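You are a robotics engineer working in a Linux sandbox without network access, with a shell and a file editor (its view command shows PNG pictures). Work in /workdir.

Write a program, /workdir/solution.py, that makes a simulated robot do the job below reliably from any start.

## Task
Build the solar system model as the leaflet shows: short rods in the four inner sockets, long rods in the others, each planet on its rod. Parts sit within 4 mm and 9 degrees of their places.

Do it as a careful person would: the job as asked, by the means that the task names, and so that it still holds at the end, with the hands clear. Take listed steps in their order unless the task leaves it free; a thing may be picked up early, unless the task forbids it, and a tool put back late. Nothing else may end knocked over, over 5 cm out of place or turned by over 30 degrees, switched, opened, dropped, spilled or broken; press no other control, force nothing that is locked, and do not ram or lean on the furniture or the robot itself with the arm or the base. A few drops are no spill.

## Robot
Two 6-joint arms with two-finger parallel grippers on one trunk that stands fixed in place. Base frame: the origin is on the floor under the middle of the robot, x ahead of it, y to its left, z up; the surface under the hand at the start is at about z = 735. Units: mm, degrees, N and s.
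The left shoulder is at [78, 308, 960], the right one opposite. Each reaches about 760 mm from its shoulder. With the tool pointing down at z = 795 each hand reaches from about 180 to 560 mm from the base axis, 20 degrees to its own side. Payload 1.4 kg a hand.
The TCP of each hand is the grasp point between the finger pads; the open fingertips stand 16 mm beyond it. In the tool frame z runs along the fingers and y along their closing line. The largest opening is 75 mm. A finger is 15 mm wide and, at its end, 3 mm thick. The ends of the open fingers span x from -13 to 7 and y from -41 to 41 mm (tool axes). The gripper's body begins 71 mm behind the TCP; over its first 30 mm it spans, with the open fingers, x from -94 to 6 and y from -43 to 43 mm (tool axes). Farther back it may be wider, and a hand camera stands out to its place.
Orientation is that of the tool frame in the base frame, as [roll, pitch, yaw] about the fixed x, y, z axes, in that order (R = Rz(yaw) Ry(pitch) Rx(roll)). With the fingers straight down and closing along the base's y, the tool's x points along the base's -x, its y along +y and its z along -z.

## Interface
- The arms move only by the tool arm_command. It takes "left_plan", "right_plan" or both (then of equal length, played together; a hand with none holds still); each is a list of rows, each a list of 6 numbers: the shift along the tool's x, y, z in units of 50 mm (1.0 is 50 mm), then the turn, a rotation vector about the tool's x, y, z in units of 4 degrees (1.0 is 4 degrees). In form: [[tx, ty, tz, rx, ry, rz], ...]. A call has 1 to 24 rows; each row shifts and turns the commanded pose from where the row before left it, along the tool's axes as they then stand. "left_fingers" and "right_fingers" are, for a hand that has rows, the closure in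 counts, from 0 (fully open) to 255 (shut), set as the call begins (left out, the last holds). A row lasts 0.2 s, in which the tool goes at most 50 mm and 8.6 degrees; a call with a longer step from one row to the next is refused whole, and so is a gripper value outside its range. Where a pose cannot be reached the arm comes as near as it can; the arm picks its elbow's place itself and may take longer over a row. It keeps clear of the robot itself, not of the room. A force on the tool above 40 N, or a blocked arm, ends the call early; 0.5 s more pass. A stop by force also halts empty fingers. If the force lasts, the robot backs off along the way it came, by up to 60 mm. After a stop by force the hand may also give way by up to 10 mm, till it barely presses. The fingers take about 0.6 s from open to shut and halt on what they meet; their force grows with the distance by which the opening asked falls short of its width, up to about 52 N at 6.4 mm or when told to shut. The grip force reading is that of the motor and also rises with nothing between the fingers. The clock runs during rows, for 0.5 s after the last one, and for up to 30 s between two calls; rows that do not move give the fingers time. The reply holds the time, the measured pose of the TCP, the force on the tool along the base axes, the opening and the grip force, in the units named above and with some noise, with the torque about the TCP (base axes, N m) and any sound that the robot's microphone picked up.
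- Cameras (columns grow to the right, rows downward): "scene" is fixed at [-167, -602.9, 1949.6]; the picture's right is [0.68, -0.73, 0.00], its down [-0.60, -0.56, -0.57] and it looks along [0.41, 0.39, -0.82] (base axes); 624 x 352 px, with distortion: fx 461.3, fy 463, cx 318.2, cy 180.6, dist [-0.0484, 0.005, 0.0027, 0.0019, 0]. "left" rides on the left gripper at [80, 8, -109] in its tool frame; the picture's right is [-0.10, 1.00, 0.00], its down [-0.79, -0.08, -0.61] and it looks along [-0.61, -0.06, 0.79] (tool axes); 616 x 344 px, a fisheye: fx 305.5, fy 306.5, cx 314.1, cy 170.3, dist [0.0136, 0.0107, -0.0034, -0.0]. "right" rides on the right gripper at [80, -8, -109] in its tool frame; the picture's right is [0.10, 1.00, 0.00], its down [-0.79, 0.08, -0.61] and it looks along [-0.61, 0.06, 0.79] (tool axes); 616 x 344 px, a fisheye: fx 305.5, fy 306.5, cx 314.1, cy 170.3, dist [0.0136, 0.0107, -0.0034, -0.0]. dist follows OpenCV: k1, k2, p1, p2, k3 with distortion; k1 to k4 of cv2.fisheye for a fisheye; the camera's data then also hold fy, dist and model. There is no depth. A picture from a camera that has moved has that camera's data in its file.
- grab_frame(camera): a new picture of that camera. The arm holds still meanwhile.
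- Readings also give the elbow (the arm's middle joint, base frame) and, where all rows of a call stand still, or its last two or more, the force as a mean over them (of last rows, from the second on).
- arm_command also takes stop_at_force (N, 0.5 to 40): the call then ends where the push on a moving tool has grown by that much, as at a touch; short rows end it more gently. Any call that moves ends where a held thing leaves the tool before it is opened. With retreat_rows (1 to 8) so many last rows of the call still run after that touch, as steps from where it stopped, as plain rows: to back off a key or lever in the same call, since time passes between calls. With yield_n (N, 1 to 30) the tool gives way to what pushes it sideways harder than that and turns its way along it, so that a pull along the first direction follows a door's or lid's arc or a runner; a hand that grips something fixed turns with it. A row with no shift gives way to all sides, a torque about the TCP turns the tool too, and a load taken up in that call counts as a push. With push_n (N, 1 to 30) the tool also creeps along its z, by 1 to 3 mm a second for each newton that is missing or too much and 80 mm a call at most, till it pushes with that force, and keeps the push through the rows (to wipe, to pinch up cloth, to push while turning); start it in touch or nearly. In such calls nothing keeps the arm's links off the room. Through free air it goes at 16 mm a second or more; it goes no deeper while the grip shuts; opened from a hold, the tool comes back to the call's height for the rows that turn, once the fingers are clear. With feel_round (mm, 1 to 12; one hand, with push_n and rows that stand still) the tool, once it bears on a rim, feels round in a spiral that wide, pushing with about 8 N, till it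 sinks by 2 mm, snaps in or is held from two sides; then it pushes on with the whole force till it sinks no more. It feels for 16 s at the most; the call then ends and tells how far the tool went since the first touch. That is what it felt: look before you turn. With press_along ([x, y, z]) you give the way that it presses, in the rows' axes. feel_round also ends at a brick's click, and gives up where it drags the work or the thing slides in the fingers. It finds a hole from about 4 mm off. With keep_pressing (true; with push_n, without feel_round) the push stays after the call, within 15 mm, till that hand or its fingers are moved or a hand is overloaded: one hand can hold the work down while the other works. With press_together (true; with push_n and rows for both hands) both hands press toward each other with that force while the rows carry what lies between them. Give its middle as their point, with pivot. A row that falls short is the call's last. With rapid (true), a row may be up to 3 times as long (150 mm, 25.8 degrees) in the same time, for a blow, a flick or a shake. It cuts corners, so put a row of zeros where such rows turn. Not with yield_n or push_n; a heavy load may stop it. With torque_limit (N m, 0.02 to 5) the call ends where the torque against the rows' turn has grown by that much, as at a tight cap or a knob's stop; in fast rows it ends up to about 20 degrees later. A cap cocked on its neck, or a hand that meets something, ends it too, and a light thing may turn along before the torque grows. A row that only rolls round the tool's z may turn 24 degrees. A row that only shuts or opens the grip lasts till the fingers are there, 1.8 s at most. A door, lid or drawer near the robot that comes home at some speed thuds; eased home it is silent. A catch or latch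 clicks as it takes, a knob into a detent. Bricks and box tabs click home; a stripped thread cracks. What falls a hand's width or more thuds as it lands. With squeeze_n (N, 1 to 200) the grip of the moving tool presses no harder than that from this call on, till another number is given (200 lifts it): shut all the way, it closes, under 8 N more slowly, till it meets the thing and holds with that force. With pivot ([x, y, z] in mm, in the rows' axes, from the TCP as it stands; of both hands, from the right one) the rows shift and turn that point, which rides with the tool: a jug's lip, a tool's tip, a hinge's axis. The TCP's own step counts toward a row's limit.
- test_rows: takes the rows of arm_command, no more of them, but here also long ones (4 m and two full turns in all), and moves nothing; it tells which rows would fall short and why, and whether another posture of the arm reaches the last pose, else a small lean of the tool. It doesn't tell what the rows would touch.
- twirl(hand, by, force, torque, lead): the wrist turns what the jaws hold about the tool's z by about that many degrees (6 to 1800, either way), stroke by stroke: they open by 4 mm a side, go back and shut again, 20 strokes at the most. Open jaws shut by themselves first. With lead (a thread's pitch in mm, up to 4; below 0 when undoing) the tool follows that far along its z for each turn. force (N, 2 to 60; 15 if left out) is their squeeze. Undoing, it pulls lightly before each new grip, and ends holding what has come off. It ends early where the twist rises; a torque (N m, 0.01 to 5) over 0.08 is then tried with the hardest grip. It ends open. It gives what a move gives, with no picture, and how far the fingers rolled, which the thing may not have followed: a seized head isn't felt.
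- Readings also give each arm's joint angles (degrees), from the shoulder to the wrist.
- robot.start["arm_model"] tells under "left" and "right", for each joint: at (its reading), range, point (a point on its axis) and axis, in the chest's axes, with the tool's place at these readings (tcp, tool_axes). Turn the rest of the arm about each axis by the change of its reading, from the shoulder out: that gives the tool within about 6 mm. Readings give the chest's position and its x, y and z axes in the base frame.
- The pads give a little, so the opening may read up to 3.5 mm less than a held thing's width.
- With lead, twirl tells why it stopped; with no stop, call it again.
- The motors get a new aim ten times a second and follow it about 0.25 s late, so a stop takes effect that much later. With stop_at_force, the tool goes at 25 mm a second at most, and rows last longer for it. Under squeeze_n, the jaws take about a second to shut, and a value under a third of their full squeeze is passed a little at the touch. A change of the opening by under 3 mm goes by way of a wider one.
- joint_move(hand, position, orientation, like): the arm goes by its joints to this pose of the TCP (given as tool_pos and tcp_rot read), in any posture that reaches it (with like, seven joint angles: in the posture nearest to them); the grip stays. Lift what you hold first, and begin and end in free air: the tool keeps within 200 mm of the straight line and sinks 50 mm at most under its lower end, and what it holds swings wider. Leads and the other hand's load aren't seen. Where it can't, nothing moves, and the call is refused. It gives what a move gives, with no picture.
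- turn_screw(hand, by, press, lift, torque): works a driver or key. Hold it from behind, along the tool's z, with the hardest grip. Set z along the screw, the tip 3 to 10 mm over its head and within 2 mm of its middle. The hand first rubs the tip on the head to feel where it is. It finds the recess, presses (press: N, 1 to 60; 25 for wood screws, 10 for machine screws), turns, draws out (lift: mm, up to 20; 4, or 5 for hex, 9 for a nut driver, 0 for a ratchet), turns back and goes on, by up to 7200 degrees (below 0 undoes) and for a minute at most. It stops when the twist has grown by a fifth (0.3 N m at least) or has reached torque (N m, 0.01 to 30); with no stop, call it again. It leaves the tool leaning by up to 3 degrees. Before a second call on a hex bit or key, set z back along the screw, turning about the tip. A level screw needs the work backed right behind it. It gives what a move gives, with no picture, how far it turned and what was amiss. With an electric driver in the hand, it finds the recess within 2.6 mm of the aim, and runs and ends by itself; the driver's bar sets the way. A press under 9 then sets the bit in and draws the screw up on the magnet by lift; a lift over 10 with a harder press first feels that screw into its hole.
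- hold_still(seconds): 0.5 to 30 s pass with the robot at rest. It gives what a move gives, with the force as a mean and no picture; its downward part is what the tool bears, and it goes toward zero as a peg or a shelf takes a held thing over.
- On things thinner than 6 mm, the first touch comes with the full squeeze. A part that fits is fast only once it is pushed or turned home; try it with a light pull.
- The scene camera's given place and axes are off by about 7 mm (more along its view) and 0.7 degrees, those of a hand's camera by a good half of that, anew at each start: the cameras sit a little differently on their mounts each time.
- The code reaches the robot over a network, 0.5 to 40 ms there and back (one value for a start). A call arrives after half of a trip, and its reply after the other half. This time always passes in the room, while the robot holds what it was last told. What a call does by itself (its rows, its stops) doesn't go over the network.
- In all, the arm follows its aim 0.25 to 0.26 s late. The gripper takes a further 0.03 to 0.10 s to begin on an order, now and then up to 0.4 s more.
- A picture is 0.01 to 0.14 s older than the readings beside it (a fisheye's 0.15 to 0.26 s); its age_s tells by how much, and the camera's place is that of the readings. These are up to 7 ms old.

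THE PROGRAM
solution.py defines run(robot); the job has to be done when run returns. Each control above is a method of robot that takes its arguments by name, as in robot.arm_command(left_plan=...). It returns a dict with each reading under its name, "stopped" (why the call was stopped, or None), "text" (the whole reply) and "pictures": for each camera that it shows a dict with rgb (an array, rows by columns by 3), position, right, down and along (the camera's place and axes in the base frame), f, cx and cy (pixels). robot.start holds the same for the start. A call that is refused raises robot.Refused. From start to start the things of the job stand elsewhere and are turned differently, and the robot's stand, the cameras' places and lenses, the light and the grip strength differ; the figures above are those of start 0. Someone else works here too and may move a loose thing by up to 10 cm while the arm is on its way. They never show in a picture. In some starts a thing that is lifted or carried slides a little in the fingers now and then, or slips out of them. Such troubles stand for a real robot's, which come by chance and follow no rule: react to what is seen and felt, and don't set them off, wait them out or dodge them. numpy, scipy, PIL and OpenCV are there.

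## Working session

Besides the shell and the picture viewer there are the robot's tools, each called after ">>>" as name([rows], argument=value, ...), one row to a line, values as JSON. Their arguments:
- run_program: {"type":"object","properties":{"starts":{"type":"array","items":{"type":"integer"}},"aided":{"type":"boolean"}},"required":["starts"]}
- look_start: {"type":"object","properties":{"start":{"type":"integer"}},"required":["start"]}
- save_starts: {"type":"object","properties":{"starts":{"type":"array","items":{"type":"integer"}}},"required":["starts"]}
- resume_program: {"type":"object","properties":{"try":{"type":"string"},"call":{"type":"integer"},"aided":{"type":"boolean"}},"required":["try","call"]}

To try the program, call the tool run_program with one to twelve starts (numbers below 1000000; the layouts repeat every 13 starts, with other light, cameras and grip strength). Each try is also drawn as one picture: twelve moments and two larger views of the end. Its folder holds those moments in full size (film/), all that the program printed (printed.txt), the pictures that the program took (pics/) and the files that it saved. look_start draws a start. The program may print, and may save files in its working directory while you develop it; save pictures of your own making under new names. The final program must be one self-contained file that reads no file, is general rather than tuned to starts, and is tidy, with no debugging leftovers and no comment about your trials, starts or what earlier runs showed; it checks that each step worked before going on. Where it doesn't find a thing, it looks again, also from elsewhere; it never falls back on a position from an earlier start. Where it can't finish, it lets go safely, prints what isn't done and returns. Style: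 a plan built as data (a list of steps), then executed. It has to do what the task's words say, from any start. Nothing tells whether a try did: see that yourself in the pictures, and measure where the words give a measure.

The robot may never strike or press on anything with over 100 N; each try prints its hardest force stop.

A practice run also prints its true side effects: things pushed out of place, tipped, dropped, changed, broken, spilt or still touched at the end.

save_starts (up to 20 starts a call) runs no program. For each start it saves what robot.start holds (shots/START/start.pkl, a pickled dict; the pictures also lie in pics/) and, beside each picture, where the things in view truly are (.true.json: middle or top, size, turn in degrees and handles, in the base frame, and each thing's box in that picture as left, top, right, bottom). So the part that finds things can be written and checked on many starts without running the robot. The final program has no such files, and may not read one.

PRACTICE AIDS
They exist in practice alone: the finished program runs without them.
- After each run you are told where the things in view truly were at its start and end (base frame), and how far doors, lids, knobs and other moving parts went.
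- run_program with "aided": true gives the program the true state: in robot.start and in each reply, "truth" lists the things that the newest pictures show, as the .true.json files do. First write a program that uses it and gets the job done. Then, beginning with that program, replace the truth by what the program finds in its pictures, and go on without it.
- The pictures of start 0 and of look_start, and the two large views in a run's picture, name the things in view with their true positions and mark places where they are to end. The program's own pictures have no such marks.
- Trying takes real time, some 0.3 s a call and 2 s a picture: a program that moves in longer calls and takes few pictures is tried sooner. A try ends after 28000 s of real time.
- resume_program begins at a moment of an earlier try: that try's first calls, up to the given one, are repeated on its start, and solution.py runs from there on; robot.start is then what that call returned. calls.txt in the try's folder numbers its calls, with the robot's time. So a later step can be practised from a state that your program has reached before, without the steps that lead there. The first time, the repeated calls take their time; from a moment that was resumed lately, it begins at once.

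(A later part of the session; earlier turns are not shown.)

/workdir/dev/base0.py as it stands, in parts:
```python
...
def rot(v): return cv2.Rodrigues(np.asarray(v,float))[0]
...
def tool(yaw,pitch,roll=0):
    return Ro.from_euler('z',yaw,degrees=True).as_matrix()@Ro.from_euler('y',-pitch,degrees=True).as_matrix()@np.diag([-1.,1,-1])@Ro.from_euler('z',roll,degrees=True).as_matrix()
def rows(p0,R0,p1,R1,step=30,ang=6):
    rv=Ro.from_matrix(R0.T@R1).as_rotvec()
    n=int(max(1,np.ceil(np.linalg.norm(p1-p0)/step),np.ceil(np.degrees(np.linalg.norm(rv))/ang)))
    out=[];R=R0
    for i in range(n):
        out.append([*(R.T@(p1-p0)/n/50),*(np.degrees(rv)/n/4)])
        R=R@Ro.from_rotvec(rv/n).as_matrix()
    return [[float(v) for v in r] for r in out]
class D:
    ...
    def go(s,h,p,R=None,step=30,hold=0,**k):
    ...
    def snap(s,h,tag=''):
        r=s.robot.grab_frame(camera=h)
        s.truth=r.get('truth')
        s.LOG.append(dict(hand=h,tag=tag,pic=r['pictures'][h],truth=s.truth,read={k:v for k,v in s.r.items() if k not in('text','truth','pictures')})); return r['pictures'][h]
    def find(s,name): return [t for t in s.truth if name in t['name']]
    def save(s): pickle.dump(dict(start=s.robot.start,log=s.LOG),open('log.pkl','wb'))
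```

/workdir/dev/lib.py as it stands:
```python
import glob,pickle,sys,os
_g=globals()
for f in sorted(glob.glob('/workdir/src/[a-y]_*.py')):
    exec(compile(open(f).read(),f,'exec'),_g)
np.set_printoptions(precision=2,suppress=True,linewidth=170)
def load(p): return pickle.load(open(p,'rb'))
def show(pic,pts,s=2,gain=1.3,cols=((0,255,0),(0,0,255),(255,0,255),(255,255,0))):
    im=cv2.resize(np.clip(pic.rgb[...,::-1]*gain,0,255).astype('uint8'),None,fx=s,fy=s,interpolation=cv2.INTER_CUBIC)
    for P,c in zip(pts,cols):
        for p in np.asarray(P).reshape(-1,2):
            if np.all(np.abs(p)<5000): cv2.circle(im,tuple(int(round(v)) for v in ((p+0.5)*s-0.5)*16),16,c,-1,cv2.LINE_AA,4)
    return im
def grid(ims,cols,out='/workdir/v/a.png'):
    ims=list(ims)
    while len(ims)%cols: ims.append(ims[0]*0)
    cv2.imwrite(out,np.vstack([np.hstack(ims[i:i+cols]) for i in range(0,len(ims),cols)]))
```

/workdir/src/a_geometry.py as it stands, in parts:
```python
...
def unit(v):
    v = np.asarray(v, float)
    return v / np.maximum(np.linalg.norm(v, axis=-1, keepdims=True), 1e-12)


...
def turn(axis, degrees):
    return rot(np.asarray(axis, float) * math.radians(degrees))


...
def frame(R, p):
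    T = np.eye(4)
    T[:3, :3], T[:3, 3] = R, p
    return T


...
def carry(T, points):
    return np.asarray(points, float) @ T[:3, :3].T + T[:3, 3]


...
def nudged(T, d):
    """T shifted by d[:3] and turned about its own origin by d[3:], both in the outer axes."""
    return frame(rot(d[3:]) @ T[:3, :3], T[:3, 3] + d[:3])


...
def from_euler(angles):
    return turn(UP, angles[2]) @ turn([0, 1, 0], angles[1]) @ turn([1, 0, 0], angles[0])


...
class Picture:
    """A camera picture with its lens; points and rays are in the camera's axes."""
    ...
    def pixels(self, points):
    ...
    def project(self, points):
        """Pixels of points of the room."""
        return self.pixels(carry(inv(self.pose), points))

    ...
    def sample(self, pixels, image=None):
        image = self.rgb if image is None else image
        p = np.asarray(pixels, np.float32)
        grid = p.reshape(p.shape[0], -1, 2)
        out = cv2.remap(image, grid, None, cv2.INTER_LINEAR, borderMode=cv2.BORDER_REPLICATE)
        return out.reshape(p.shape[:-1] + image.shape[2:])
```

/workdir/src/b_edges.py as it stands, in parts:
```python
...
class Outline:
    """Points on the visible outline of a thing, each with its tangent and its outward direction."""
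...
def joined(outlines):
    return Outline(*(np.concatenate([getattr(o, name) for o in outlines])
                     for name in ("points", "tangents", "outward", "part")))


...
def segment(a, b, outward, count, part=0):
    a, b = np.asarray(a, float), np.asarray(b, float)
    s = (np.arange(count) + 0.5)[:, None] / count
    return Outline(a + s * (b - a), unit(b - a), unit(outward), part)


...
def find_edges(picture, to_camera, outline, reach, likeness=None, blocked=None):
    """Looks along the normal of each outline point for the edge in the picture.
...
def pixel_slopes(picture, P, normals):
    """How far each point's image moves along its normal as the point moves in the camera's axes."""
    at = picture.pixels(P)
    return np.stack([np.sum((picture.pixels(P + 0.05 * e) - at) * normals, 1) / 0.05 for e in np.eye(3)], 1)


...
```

View /workdir/v/a.png

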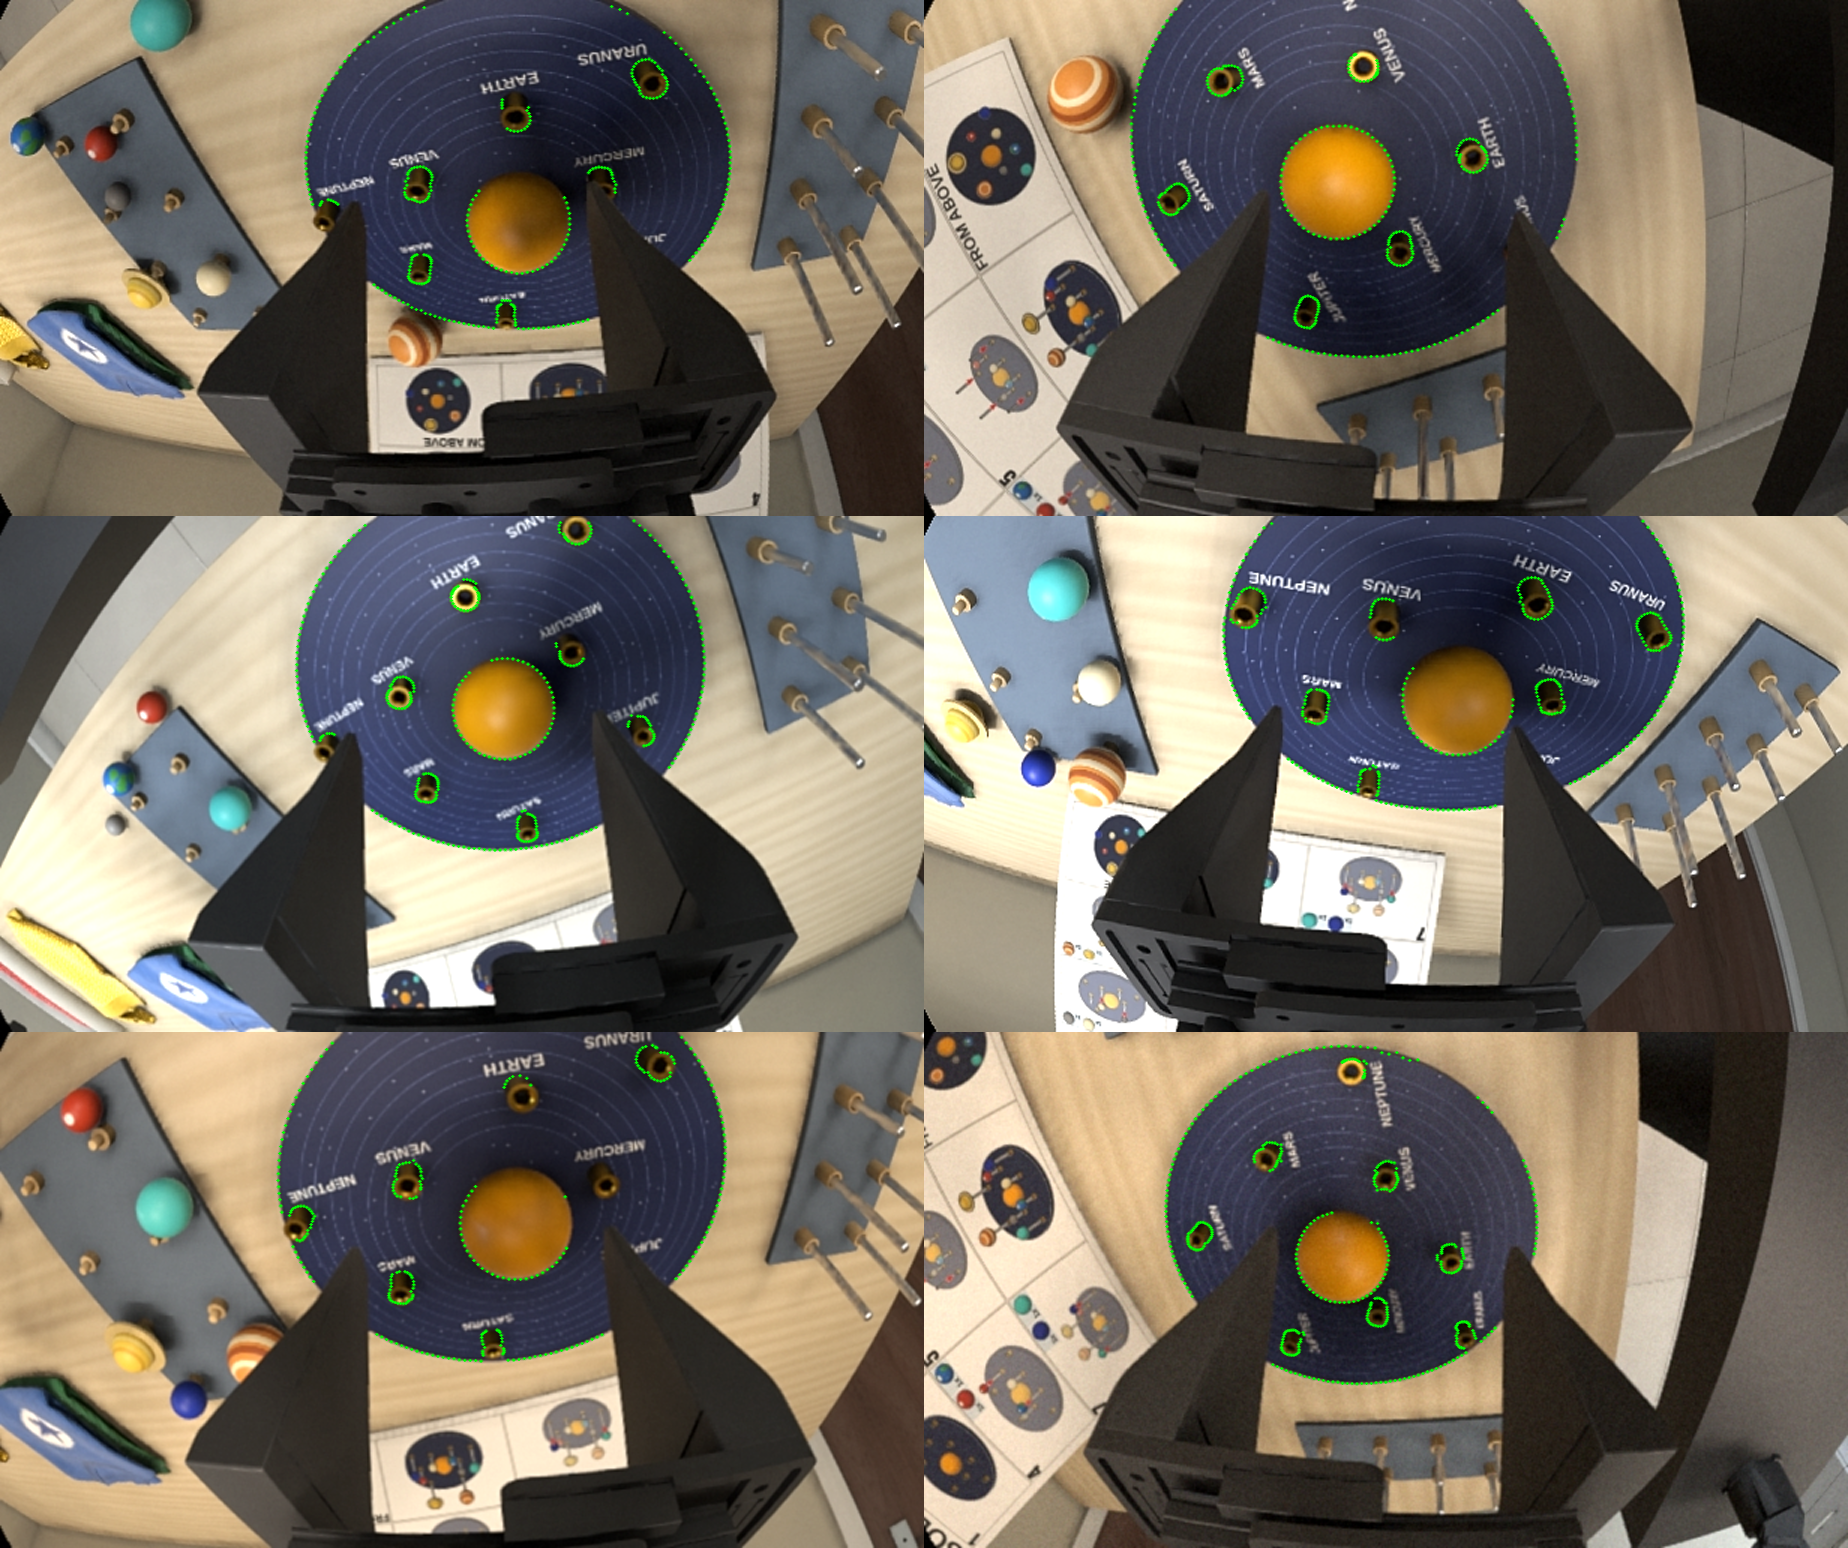

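```bash
cd /workdir; cat > dev/m3.py <<'E'
from lib import *
from scipy.optimize import least_squares
D=load('dev/poses.pkl')
def fk(m,q):
    T=np.eye(4); axes=[]
    for i in range(7):
        if i==2: continue
        a=unit(m['axis'][i]); p=np.array(m['point'][i])+[0,0,960]; R=turn(a,q[i]-m['at'][i])
        axes.append((carry(T,p),T[:3,:3]@a))
        T=T@frame(R,p-R@p)
    u,_,vt=np.linalg.svd(np.array(m['tool_axes']).T)
    return T@frame(u@vt,np.array(m['tcp'])+[0,0,960]),axes
for st in (0,5,7):
  M=load(f'shots/{st}/start.pkl')['arm_model']
  for h in('right','left'):
    ds=[d for d in D if d['st']==st and d['h']==h]
    Tt=[frame(from_euler(d['read'][h+'_tcp_rot']),d['read'][h+'_tool_pos']) for d in ds]
    F=[fk(M[h],d['read'][h+'_joint angles']) for d in ds]
    print(st,h,'fk err',np.abs([gap(f[0],t)*[1,1,1,57,57,57] for f,t in zip(F,Tt)]).max(0))
    def res(x):
        out=[]
        for d,(T,ax),tt in zip(ds,F,Tt):
            C=d['B']@inv(d['T']); 
            C=frame(np.eye(3),[0,0,0])@nudged(d['B'],np.array([0,0,0,0,0,x[12]/57.3]))@inv(d['T'])
            E=np.eye(4)
            for j,(p,a) in enumerate(ax):
                R=turn(a,x[j]); E=E@frame(R,p-R@p)
            pred=E@d['given']@frame(rot(x[9:12]/57.3),x[6:9])
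            g=gap(C,pred); 
            tcp=inv(d['given'])@tt
            g=gap(C@tcp,pred@tcp)
            out.append(g*[1,1,1,57.3,57.3,57.3])
        return np.array(out)
    print(' raw',res(np.zeros(13)).mean(0),res(np.zeros(13)).std(0))
    r=least_squares(lambda x:np.concatenate([(res(x)*[1,1,1,4,4,4]).ravel(),x/[3,3,3,3,3,3,3,3,3,.5,.5,.5,.3]]),np.zeros(13))
    print(' x',r.x); print(' rms',res(r.x).std(0))
    if st==0 and h=='right':
        for d,e in zip(ds,res(r.x)): print(d['tag'].ljust(6),e,d['read'][h+'_joint angles'])
E
python3 dev/m3.py
```

```text
0 right fk err [0.54 0.39 0.59 0.08 0.14 0.08]
 raw [ 2.09  7.32 -7.53 -0.87 -1.53 -0.66] [3.67 1.68 2.04 0.39 0.14 0.32]
 x [ 0.51 -0.3   0.92 -1.32  1.15 -0.76  2.93 -0.66  7.78 -0.25 -0.1  -0.34  1.94]
 rms [0.84 0.93 0.77 0.21 0.1  0.18]
       [ 1.    0.08 -0.67  0.31 -0.04 -0.3 ] [35.0, 54.2, 0.0, 47.2, 85.8, 95.2, -26.3]
       [-1.3   0.46 -0.53  0.07  0.02  0.28] [25.2, 36.7, 0.0, 79.0, 65.8, 90.0, 17.7]
       [ 0.72 -0.95 -0.6   0.35  0.2  -0.23] [27.4, 51.9, 0.0, 52.8, 78.7, 92.9, -51.4]
       [ 1.62 -1.09 -0.27  0.12 -0.24 -0.13] [33.2, 61.0, 0.0, 38.0, 87.6, 88.7, 5.3]
small  [ 0.76 -0.71 -0.96  0.1  -0.15 -0.11] [33.1, 62.0, 0.0, 36.2, 88.2, 88.7, 5.3]
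small  [ 0.76 -0.62 -0.99  0.13 -0.2  -0.04] [33.1, 62.0, 0.0, 36.2, 88.2, 88.7, 5.3]
small  [-0.2   1.05 -1.74  0.07 -0.08  0.07] [32.6, 61.7, 0.0, 39.7, 86.7, 88.7, 5.0]
       [-0.6   0.88  1.07 -0.21  0.02 -0.14] [2.0, 18.5, 0.0, 109.3, 42.4, 63.6, -58.4]
       [-0.13  0.12 -0.02  0.   -0.08 -0.13] [35.9, 29.9, 0.0, 86.9, 57.7, 93.8, 39.9]
       [-1.33  0.22  0.2   0.11  0.1   0.17] [22.1, 33.3, 0.0, 71.8, 71.2, 86.6, -49.4]
       [ 0.02 -0.31 -0.09 -0.12  0.07 -0.09] [34.0, 30.6, 0.0, 88.2, 54.6, 93.2, 34.6]
small  [-0.41  0.18  0.05 -0.09 -0.01 -0.01] [33.9, 30.6, 0.0, 87.8, 54.7, 93.2, 34.6]
small  [ 0.06 -0.42  0.43 -0.07 -0.01 -0.17] [34.1, 30.8, 0.0, 87.0, 54.7, 93.2, 34.8]
small  [-1.25  1.41 -0.06 -0.12  0.04  0.13] [33.7, 30.8, 0.0, 87.6, 54.6, 93.2, 34.6]
       [-1.15  1.09  0.43 -0.36  0.07  0.3 ] [18.5, 18.8, 0.0, 97.8, 56.3, 83.8, -35.5]
       [ 0.45 -0.63  0.62 -0.01  0.09 -0.18] [24.6, 27.9, 0.0, 88.1, 56.5, 83.8, -44.7]
       [-1.4   0.14 -0.08  0.32  0.09  0.28] [22.9, 51.0, 0.0, 53.7, 73.9, 89.2, -12.1]
       [-0.04  0.8   0.99 -0.31 -0.01  0.11] [14.6, 13.6, 0.0, 116.0, 26.7, 70.7, -34.8]
small  [-0.06  1.13  1.04 -0.33 -0.03 -0.  ] [14.4, 13.6, 0.0, 116.0, 26.8, 70.6, -35.0]
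small  [ 0.35 -0.15  0.89 -0.33 -0.06 -0.17] [14.6, 13.6, 0.0, 116.0, 26.8, 70.6, -35.0]
small  [ 0.26  1.02  1.04 -0.31 -0.02  0.21] [13.8, 13.6, 0.0, 116.0, 26.8, 70.3, -35.7]
       [-1.4   0.34  0.93  0.1  -0.09 -0.13] [30.2, 21.0, 0.0, 90.8, 65.1, 91.8, 42.2]
       [ 0.01 -2.82 -0.82  0.01  0.02 -0.21] [31.9, 64.5, 0.0, 29.1, 86.9, 89.9, 1.1]
0 left fk err [0.52 0.49 0.8  0.09 0.15 0.11]
 raw [-3.53 -5.63  5.66 -4.57 -2.49 -1.29] [5.28 3.84 5.88 0.87 1.   0.26]
 x [ 0.53 -3.86  5.8  -6.61 -1.22  0.63  0.39 -2.69 -3.86 -0.48 -0.27 -0.28  0.96]
 rms [2.8  2.74 5.18 0.74 0.84 0.13]
5 right fk err [0.49 0.53 0.43 0.13 0.12 0.12]
 raw [  2.74 -14.21  -2.98  -4.35   1.95  -2.12] [4.31 1.71 2.85 0.72 1.01 0.18]
 x [-1.48  2.09 -2.22  5.01  1.49  0.78  1.82  0.29  2.94 -0.51 -0.27 -0.33 -0.29]
 rms [1.17 1.62 2.69 0.22 0.16 0.14]
5 left fk err [0.68 0.69 0.59 0.09 0.08 0.1 ]
 raw [ -3.28 -13.53  -0.98  -3.67  -3.49  -4.22] [5.38 1.69 3.74 0.57 1.29 0.19]
 x [ 1.7  -1.73  2.98 -6.03 -1.44 -2.39  0.08 -2.84 -2.85 -0.22  0.54  0.48  0.05]
 rms [1.85 1.77 3.03 0.13 0.21 0.17]
7 right fk err [0.68 0.41 0.51 0.12 0.11 0.1 ]
 raw [-8.91 12.99  0.29  1.91 -3.36 -2.7 ] [1.68 2.9  1.85 0.25 0.25 0.21]
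 x [ 1.32 -1.35  2.12 -3.57  0.92  0.98  4.15 -3.33 -1.86 -0.83 -0.35 -0.5   2.84]
 rms [0.88 1.81 1.86 0.26 0.16 0.25]
7 left fk err [0.34 0.45 0.53 0.1  0.07 0.15]
 raw [ 6.61  5.4  -7.91  3.6   0.27 -1.71] [3.58 4.35 1.04 0.28 0.79 0.23]
 x [ 0.24  0.95 -1.16  2.41  2.95  0.52 -0.06  0.64 11.3   0.23 -0.2  -0.09  2.09]
 rms [0.82 1.98 1.8  0.19 0.2  0.18]
```

```bash
cd /workdir; cat > dev/f1.py <<'E'
from lib import *
ims=[]
for st,h in((4,'right'),(9,'right')):
    s=load(f'shots/{st}/start.pkl'); p=Picture(s['pictures'][h])
    T=frame(from_euler(s[h+'_tcp_rot']),s[h+'_tool_pos']); print(inv(T)@p.given)
    # view of the plane x=7 of the tool
    z,y=np.mgrid[30:-90:-0.2,-90:90:0.2]
    P=carry(T,np.stack([y*0+7,y,z],-1)); im=p.sample(p.project(P))
    im=(255*(np.clip(im[...,::-1],0,255)/255)**0.6).astype('uint8').copy()
    for k in range(0,600,50): cv2.line(im,(0,k),(900,k),(0,255,0) if k==150 else (255,150,0),1)
    for k in range(0,900,50): cv2.line(im,(k,0),(k,600),(0,255,0) if k==450 else (255,150,0),1)
    ims.append(im)
grid(ims,2)
E
python3 dev/f1.py
```

```text
[[   0.1    -0.79   -0.61   79.94]
 [   1.      0.08    0.06   -8.4 ]
 [   0.     -0.61    0.79 -110.26]
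 [   0.      0.      0.      1.  ]]
[[   0.1    -0.79   -0.61   80.46]
 [   1.      0.08    0.06   -8.01]
 [  -0.     -0.61    0.79 -109.83]
 [   0.      0.      0.      1.  ]]
```

View /workdir/v/a.png

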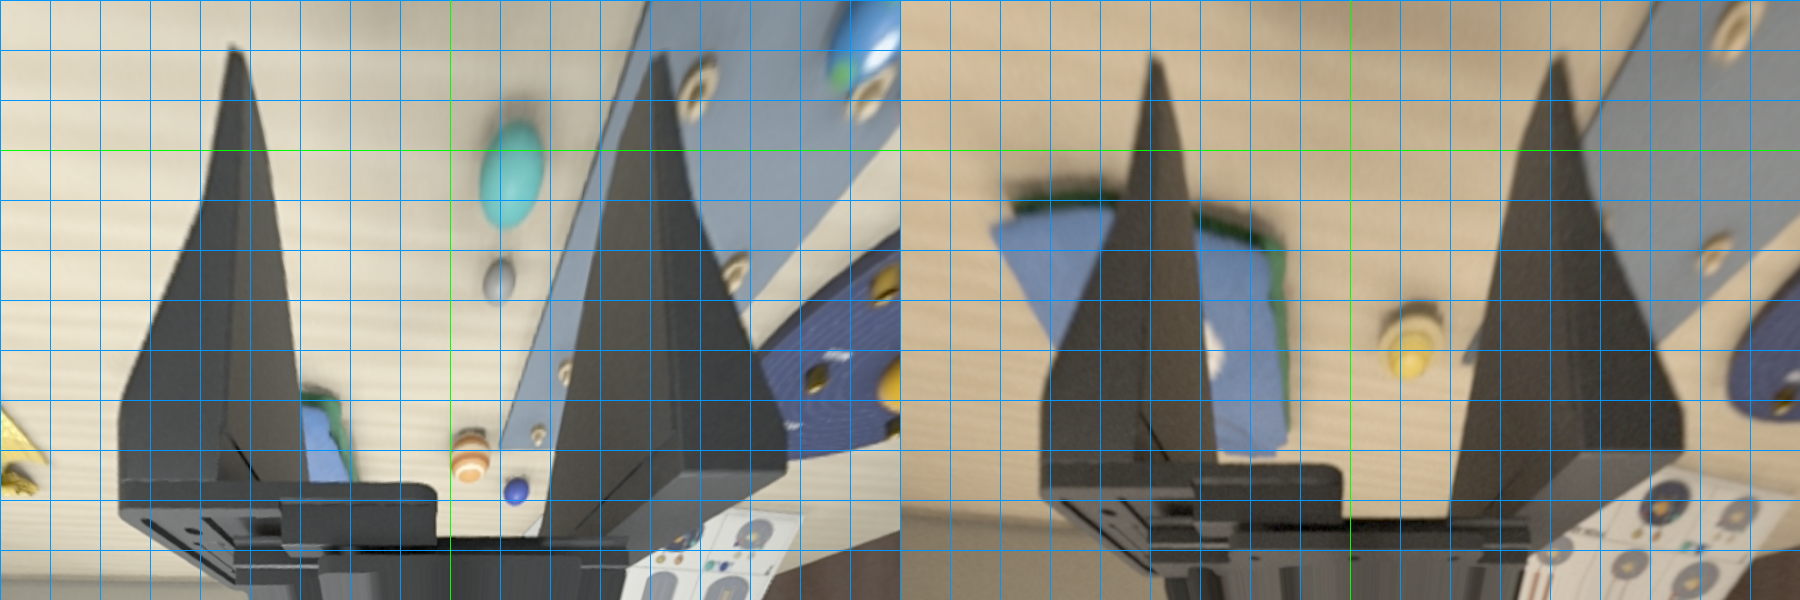

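```bash
cd /workdir; cat >> dev/base0.py <<'E'
_out=open('out.txt','w')
def print(*a):
    _out.write(' '.join(str(x) for x in a)+'\n'); _out.flush()
E
cat > dev/p3.py <<'E'
def run(robot):
    d=D(robot)
    b=np.array(d.find('base')[0]['centre']); b[2]=750
    rods=np.mean([t['centre'] for t in d.find('rod')],0); rods[2]=750
    tray=b+[-20,-290,0]
    rng=np.random.default_rng(int(b[0]))
    for h,sy,tg in(('right',-300,tray),('left',300,rods)):
        o='left' if h=='right' else 'right'
        d.go(o,[300,-sy*1.4,1000],tool(0,0))
        d.go(h,[480,-330,900] if h=='right' else [b[0]+130,b[1]+150,960],tool(0,5 if h=='right' else 35))
        for f in (85,170,228,0):
            d.go(h,d.cmd[h][0],hold=3,**{h+'_fingers':f}); d.snap(h,'finger')
        az=np.degrees(np.arctan2(tg[1]-sy,tg[0]-60))
        n=0
        while n<10:
            pitch=rng.uniform(-10,30); yaw=az+rng.uniform(-60,60); roll=rng.uniform(-10,10)
            R=tool(yaw,pitch,roll)
            dist=rng.uniform(220,340)
            look=R@np.array([-0.45,0,0.89])
            cam=tg+np.array([*rng.uniform(-80,80,2),0])-look*dist
            p=cam-R@np.array([80,0,-109.])
            if p[2]<(880 if h=='left' else 840) or cam[2]<900: continue
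            t=robot.test_rows(**{h+'_plan':rows(*d.cmd[h],p,R)[:24]})
            if 'every row' not in t['text']: print(p.round(),pitch,yaw,t['text']); continue
            d.go(h,p,R,hold=1); d.snap(h); n+=1
        d.go(h,[300,sy*1.4,1000],tool(0,0))
    d.save()
E
cat dev/base0.py dev/p3.py > solution.py
```

```text
(no output)
```

>>> run_program(starts=[0,5], aided=true)

```text
start 0: the program ran to its end; ended at 79 s after 82 calls; force stops 0; side effects: none; picture: runs/005_start0/film.png
truly, at the start (base frame, mm): solar system base middle [468.0, -73.0, 766.0], turned -87.0 degrees; short rod middle [363.0, 181.0, 773.0], turned -86.0 degrees; small grey planet middle [384.0, -384.0, 754.0], turned -58.0 degrees; short rod middle [367.0, 121.0, 773.0], turned -86.0 degrees; cream planet middle [481.0, -335.0, 766.0], turned -94.0 degrees; short rod middle [422.0, 185.0, 773.0], turned -86.0 degrees; blue and green planet middle [297.0, -435.0, 758.0], turned -39.0 degrees; short rod middle [427.0, 125.0, 773.0], turned -86.0 degrees; red planet middle [336.0, -354.0, 756.0], turned 4.0 degrees; long rod middle [482.0, 189.0, 790.0], turned -86.0 degrees; striped orange planet middle [598.0, -189.0, 760.0], turned -19.0 degrees; long rod middle [487.0, 130.0, 790.0], turned -86.0 degrees; ringed yellow planet middle [486.0, -444.0, 762.0], turned 90.0 degrees; long rod middle [542.0, 194.0, 790.0], turned -86.0 degrees; teal planet middle [282.0, -241.0, 753.0], turned 5.0 degrees; long rod middle [546.0, 134.0, 790.0], turned -86.0 degrees
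truly, at the end (base frame, mm): solar system base middle [468.0, -73.0, 766.0], turned -87.0 degrees; short rod middle [363.0, 181.0, 773.0], turned -86.0 degrees; small grey planet middle [384.0, -384.0, 754.0], turned -58.0 degrees; short rod middle [367.0, 121.0, 773.0], turned -86.0 degrees; cream planet middle [481.0, -335.0, 766.0], turned -94.0 degrees; short rod middle [422.0, 185.0, 773.0], turned -86.0 degrees; blue and green planet middle [297.0, -435.0, 758.0], turned -39.0 degrees; short rod middle [427.0, 125.0, 773.0], turned -86.0 degrees; red planet middle [336.0, -354.0, 756.0], turned 4.0 degrees; long rod middle [482.0, 189.0, 790.0], turned -86.0 degrees; long rod middle [487.0, 130.0, 790.0], turned -86.0 degrees; ringed yellow planet middle [486.0, -444.0, 762.0], turned 90.0 degrees; long rod middle [542.0, 194.0, 790.0], turned -86.0 degrees; teal planet middle [282.0, -241.0, 753.0], turned 5.0 degrees; long rod middle [546.0, 134.0, 790.0], turned -86.0 degrees; dark blue planet middle [641.0, -416.0, 752.0], turned -97.0 degrees

start 5: the program ran to its end; ended at 83 s after 82 calls; force stops 0; side effects: none; picture: runs/005_start5/film.png
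truly, at the start (base frame, mm): solar system base middle [374.0, -17.0, 766.0], turned -91.0 degrees; short rod middle [301.0, 242.0, 773.0], turned -91.0 degrees; small grey planet middle [282.0, -437.0, 746.0], turned 73.0 degrees; short rod middle [301.0, 182.0, 773.0], turned -91.0 degrees; cream planet middle [415.0, -252.0, 758.0], turned -170.0 degrees; short rod middle [361.0, 242.0, 773.0], turned -91.0 degrees; blue and green planet middle [251.0, -348.0, 758.0], turned -19.0 degrees; short rod middle [361.0, 182.0, 773.0], turned -91.0 degrees; red planet middle [230.0, -257.0, 748.0], turned 143.0 degrees; long rod middle [421.0, 241.0, 790.0], turned -91.0 degrees; striped orange planet middle [509.0, -277.0, 776.0], turned -90.0 degrees; long rod middle [421.0, 181.0, 790.0], turned -91.0 degrees; ringed yellow planet middle [494.0, -445.0, 754.0], turned 169.0 degrees; long rod middle [481.0, 240.0, 790.0], turned -91.0 degrees; teal planet middle [337.0, -258.0, 761.0], turned 6.0 degrees; long rod middle [481.0, 180.0, 790.0], turned -91.0 degrees
truly, at the end (base frame, mm): solar system base middle [374.0, -17.0, 766.0], turned -91.0 degrees; short rod middle [301.0, 242.0, 773.0], turned -91.0 degrees; small grey planet middle [282.0, -437.0, 746.0], turned 73.0 degrees; short rod middle [301.0, 182.0, 773.0], turned -91.0 degrees; cream planet middle [415.0, -252.0, 758.0], turned -170.0 degrees; short rod middle [361.0, 242.0, 773.0], turned -91.0 degrees; blue and green planet middle [251.0, -348.0, 758.0], turned -19.0 degrees; short rod middle [361.0, 182.0, 773.0], turned -91.0 degrees; red planet middle [230.0, -257.0, 748.0], turned 143.0 degrees; long rod middle [421.0, 241.0, 790.0], turned -91.0 degrees; striped orange planet middle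 [509.0, -277.0, 776.0], turned -90.0 degrees; long rod middle [421.0, 181.0, 790.0], turned -91.0 degrees; ringed yellow planet middle [494.0, -445.0, 754.0], turned 169.0 degrees; long rod middle [481.0, 240.0, 790.0], turned -91.0 degrees; teal planet middle [337.0, -258.0, 761.0], turned 6.0 degrees; long rod middle [481.0, 180.0, 790.0], turned -91.0 degrees
```

```bash
cd /workdir; cat > dev/f2.py <<'E'
from lib import *
from scipy.optimize import least_squares
# finger polyline (for the +y finger; y measured from the inner face)
names=['innerback','innertip','outertip','kink','corner','foot']
V0=np.array([[-50,0,-50],[-7,0,16],[6,2.5,16],[8,9,-12],[12,26,-50],[12,26,-63]],float)
groups={}
for st in range(13):
    s=load(f'shots/{st}/start.pkl')
    for h in('left','right'):
        groups[st,h]=[(Picture(s['pictures'][h]),frame(from_euler(s[h+'_tcp_rot']),s[h+'_tool_pos']),s[h+'_gripper_width'])]
for st in (0,5):
    for e in load(f'runs/005_start{st}/log.pkl')['log']:
        h=e['hand'];r=e['read']
        if e['tag']=='finger': groups[st,h].append((Picture(e['pic']),frame(from_euler(r[h+'_tcp_rot']),r[h+'_tool_pos']),r[h+'_gripper_width']))
for h in('left','right'):
    Ms=[inv(T)@p.given for (st,hh),g in groups.items() if hh==h for p,T,w in g[1:]]
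    print(h,np.mean(Ms,0)[:3].round(4).tolist()); 
    if h=='left': ML=Ms[0]
    else: MR=Ms[0]
NOM={'left':ML,'right':MR}
def outl(V,w):
    os_=[]
    for sg in(1,-1):
        Q=(V+[0,w/2,0])*[1,sg,1]
        def seg(a,b,o,n,part,lo=0.06,hi=0.94): return segment(a+lo*(b-a),a+hi*(b-a),np.array(o)*[1,sg,1],n,part)
        os_+=[seg(Q[1],Q[0],[0,-1,0],24,0,0.12,0.9),seg(Q[2],Q[3],[0,1,0],12,1),seg(Q[3],Q[4],[0,1,0],20,2),seg(Q[4],Q[5],[0,1,0],10,3,.15,.85),
              seg(Q[2]-[0,2.5,0],Q[2],[0,0,1],2,4,.3,.7)]
    return joined(os_)
def dark(p):
    g=np.log(cv2.GaussianBlur(p.rgb,(0,0),0.7).max(2)+10); return (-g/0.6).astype('float32')
V=V0.copy(); T={k:inv(NOM[k[1]]) for k in groups}
like={id(p):dark(p) for g in groups.values() for p,_,_ in g}
for it,reach in enumerate([20,14,10,6,4,3,2,2]):
    obs={}
    for k,g in groups.items():
        obs[k]=[]
        for p,_,w in g:
            o=outl(V,w); o=Outline(o.points,o.tangents,o.outward,np.arange(len(o)))
            f,px,nr,seen=find_edges(p,T[k],o,reach,like[id(p)])
            obs[k].append((p,w,f.part,px,nr))
    keys=list(groups); n=18+6*len(keys)
    for inner in range(3):
        H=np.zeros((n,n)); gg=np.zeros(n); res=[]
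        for ki,k in enumerate(keys):
            for p,w,idx,px,nr in obs[k]:
                o=outl(V,w); P=carry(T[k],o.points[idx]); miss=np.sum((px-p.pixels(P))*nr,1); sl=pixel_slopes(p,P,nr)
                J=np.zeros((len(P),n)); J[:,18+6*ki:24+6*ki]=np.hstack([sl,np.cross(P,sl)])
                for j in range(18):
                    q=V.copy(); q.flat[j]+=1; J[:,j]=np.sum(sl*((outl(q,w).points-o.points)[idx]@T[k][:3,:3].T),1)
                sc=max(reach/3,.7); wt=(1+(miss/sc)**2)**-2/sc**2
                H+=J.T@(J*wt[:,None]); gg+=J.T@(wt*miss); res+=list(miss)
            d=gap(T[k]@NOM[k[1]],np.eye(4)); pr=1/np.array([2.5]*3+[.005]*3)**2
            s=slice(18+6*ki,24+6*ki); H[s,s]+=np.diag(pr); gg[s]-=pr*d
        pr=np.ones((6,3))*1e-2; pr[:2,1]=1e4; pr[[0,1,5],2]=1e3; pr=pr.ravel()
        H[:18,:18]+=np.diag(pr); gg[:18]+=pr*(V0-V).ravel()
        x=np.linalg.solve(H,gg); V+=x[:18].reshape(6,3)
        for ki,k in enumerate(keys): d=x[18+6*ki:24+6*ki]; T[k]=frame(rot(d[3:]),d[:3])@T[k]
    print(reach,np.median(np.abs(res)),len(res))
print(V)
ds=np.array([gap(inv(T[k]),NOM[k[1]])*[1,1,1,57.3,57.3,57.3] for k in keys]); print(ds.mean(0),ds.std(0))
for k,d in zip(keys,ds):
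    if k[0] in(0,5,7): print(k,d)
pickle.dump({k:inv(T[k]) for k in keys},open('dev/mounts.pkl','wb'))
ims=[]
for k,i in(((0,'right'),0),((0,'right'),2),((5,'left'),1),((5,'right'),3)):
    p,w,idx,px,nr=obs[k][i]
    ims.append(show(p,[p.pixels(carry(T[k],outl(V,w).points)),px],2)[200:620,200:1050])
grid(ims,2)
E
python3 dev/f2.py
```

```text
left [[-0.0987, -0.7871, -0.6089, 80.5929], [0.9951, -0.0777, -0.0609, 7.4116], [0.0006, -0.6119, 0.7909, -109.7441]]
right [[0.0964, -0.7873, -0.6091, 79.6042], [0.9953, 0.076, 0.0593, -7.7274], [-0.0004, -0.6119, 0.7909, -109.9113]]
20 1.0348748123275788 5265
14 0.43030465182919664 5321
10 0.35280967074954983 5274
6 0.27514434489166595 5211
4 0.22824519439495106 5148
3 0.1837111892382732 4935
2 0.1463356186635567 4739
2 0.14179926924027886 4734
[[-48.28   0.01 -50.  ]
 [ -3.13   0.01  16.  ]
 [  7.9    2.74  13.08]
 [  8.07   7.46 -13.93]
 [  8.16  25.   -56.16]
 [  9.84  23.39 -63.  ]]
[-0.    0.94  0.03 -0.12  0.   -0.01] [3.05 1.98 4.38 0.18 0.19 0.1 ]
(0, 'left') [ 0.78  1.63 -4.4   0.3  -0.32  0.07]
(0, 'right') [-2.42  1.25  6.66 -0.09 -0.13 -0.03]
(5, 'left') [ 0.11 -0.58  2.79 -0.6   0.21  0.15]
(5, 'right') [ 2.8  -1.03 -1.85 -0.11 -0.35 -0.12]
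(7, 'left') [-2.09 -2.15  5.6   0.    0.33  0.07]
(7, 'right') [ 2.38 -0.24  0.86 -0.32 -0.11  0.07]
```

View /workdir/v/a.png

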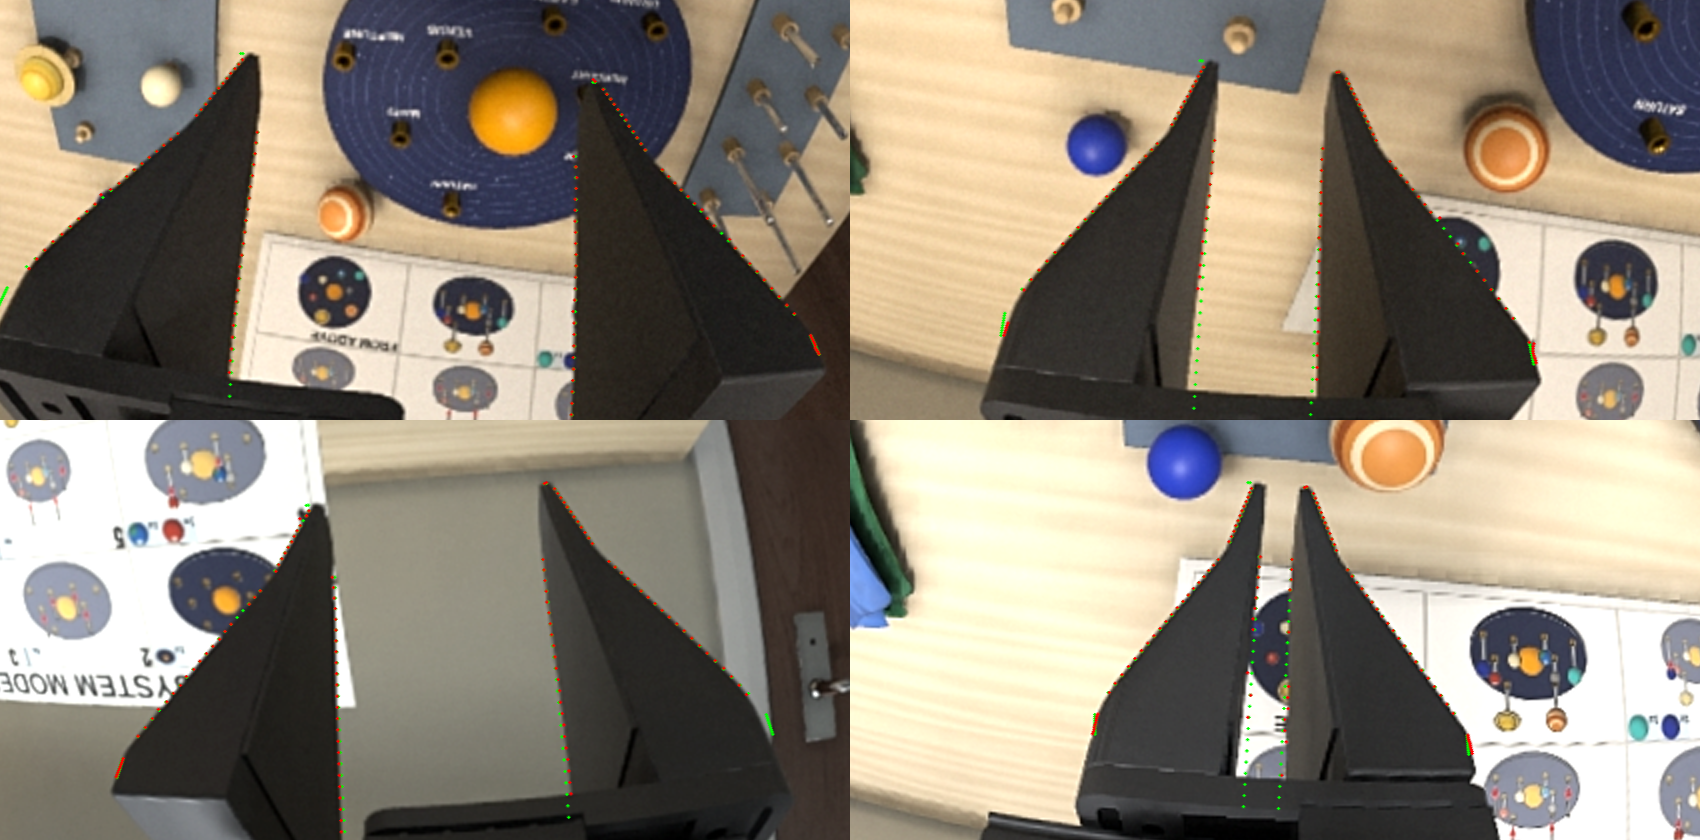

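```bash
cd /workdir; python3 - <<'E'
s=open('dev/f2.py').read()
s=s.replace("V0=np.array([[-50,0,-50],[-7,0,16],[6,2.5,16],[8,9,-12],[12,26,-50],[12,26,-63]],float)","V0=np.array([[-36,0,-30],[-11,0,10],[7,2.7,14],[7,7.2,-13],[7,23.5,-52],[7,23.5,-63]],float)")
s=s.replace("seg(Q[2]-[0,2.5,0],Q[2],[0,0,1],2,4,.3,.7)","seg(Q[2]-[0,2.5*sg,0],Q[2],[0,0,1],3,4,.2,.7)")
s=s.replace("24,0,0.12,0.9)","24,0,0.05,0.95)")
s=s.replace("[20,14,10,6,4,3,2,2]","[20,14,10,8,6,6,4,4,3,3,2,2]")
s=s.replace("pr[:2,1]=1e4; pr[[0,1,5],2]=1e3;","pr[:2,1]=1; pr[[0,1,5],2]=1e3;")
s=s.replace("print(reach,","it>9 and print(reach,")
open('dev/f2.py','w').write(s)
E
python3 dev/f2.py
```

```text
left [[-0.0987, -0.7871, -0.6089, 80.5929], [0.9951, -0.0777, -0.0609, 7.4116], [0.0006, -0.6119, 0.7909, -109.7441]]
right [[0.0964, -0.7873, -0.6091, 79.6042], [0.9953, 0.076, 0.0593, -7.7274], [-0.0004, -0.6119, 0.7909, -109.9113]]
2 0.1200598645435223 5099
2 0.1174277877418465 5096
[[-41.42   1.7  -30.  ]
 [ -5.35  -0.43  10.  ]
 [  7.69   2.8   12.79]
 [  7.94   7.48 -14.36]
 [  8.04  25.04 -56.66]
 [  9.6   23.49 -63.  ]]
[-0.01  0.82  0.   -0.12 -0.   -0.04] [3.1  1.98 4.78 0.17 0.21 0.13]
(0, 'left') [ 0.81  1.4  -5.    0.26 -0.35 -0.04]
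(0, 'right') [-2.48  1.35  6.11 -0.06 -0.12  0.02]
(5, 'left') [ 0.09 -0.78  2.17 -0.64  0.21  0.06]
(5, 'right') [ 2.72 -0.83 -2.39 -0.05 -0.33 -0.05]
(7, 'left') [-2.11 -2.14  5.24 -0.    0.28  0.05]
(7, 'right') [ 2.44 -0.33  0.49 -0.28 -0.24  0.03]
```

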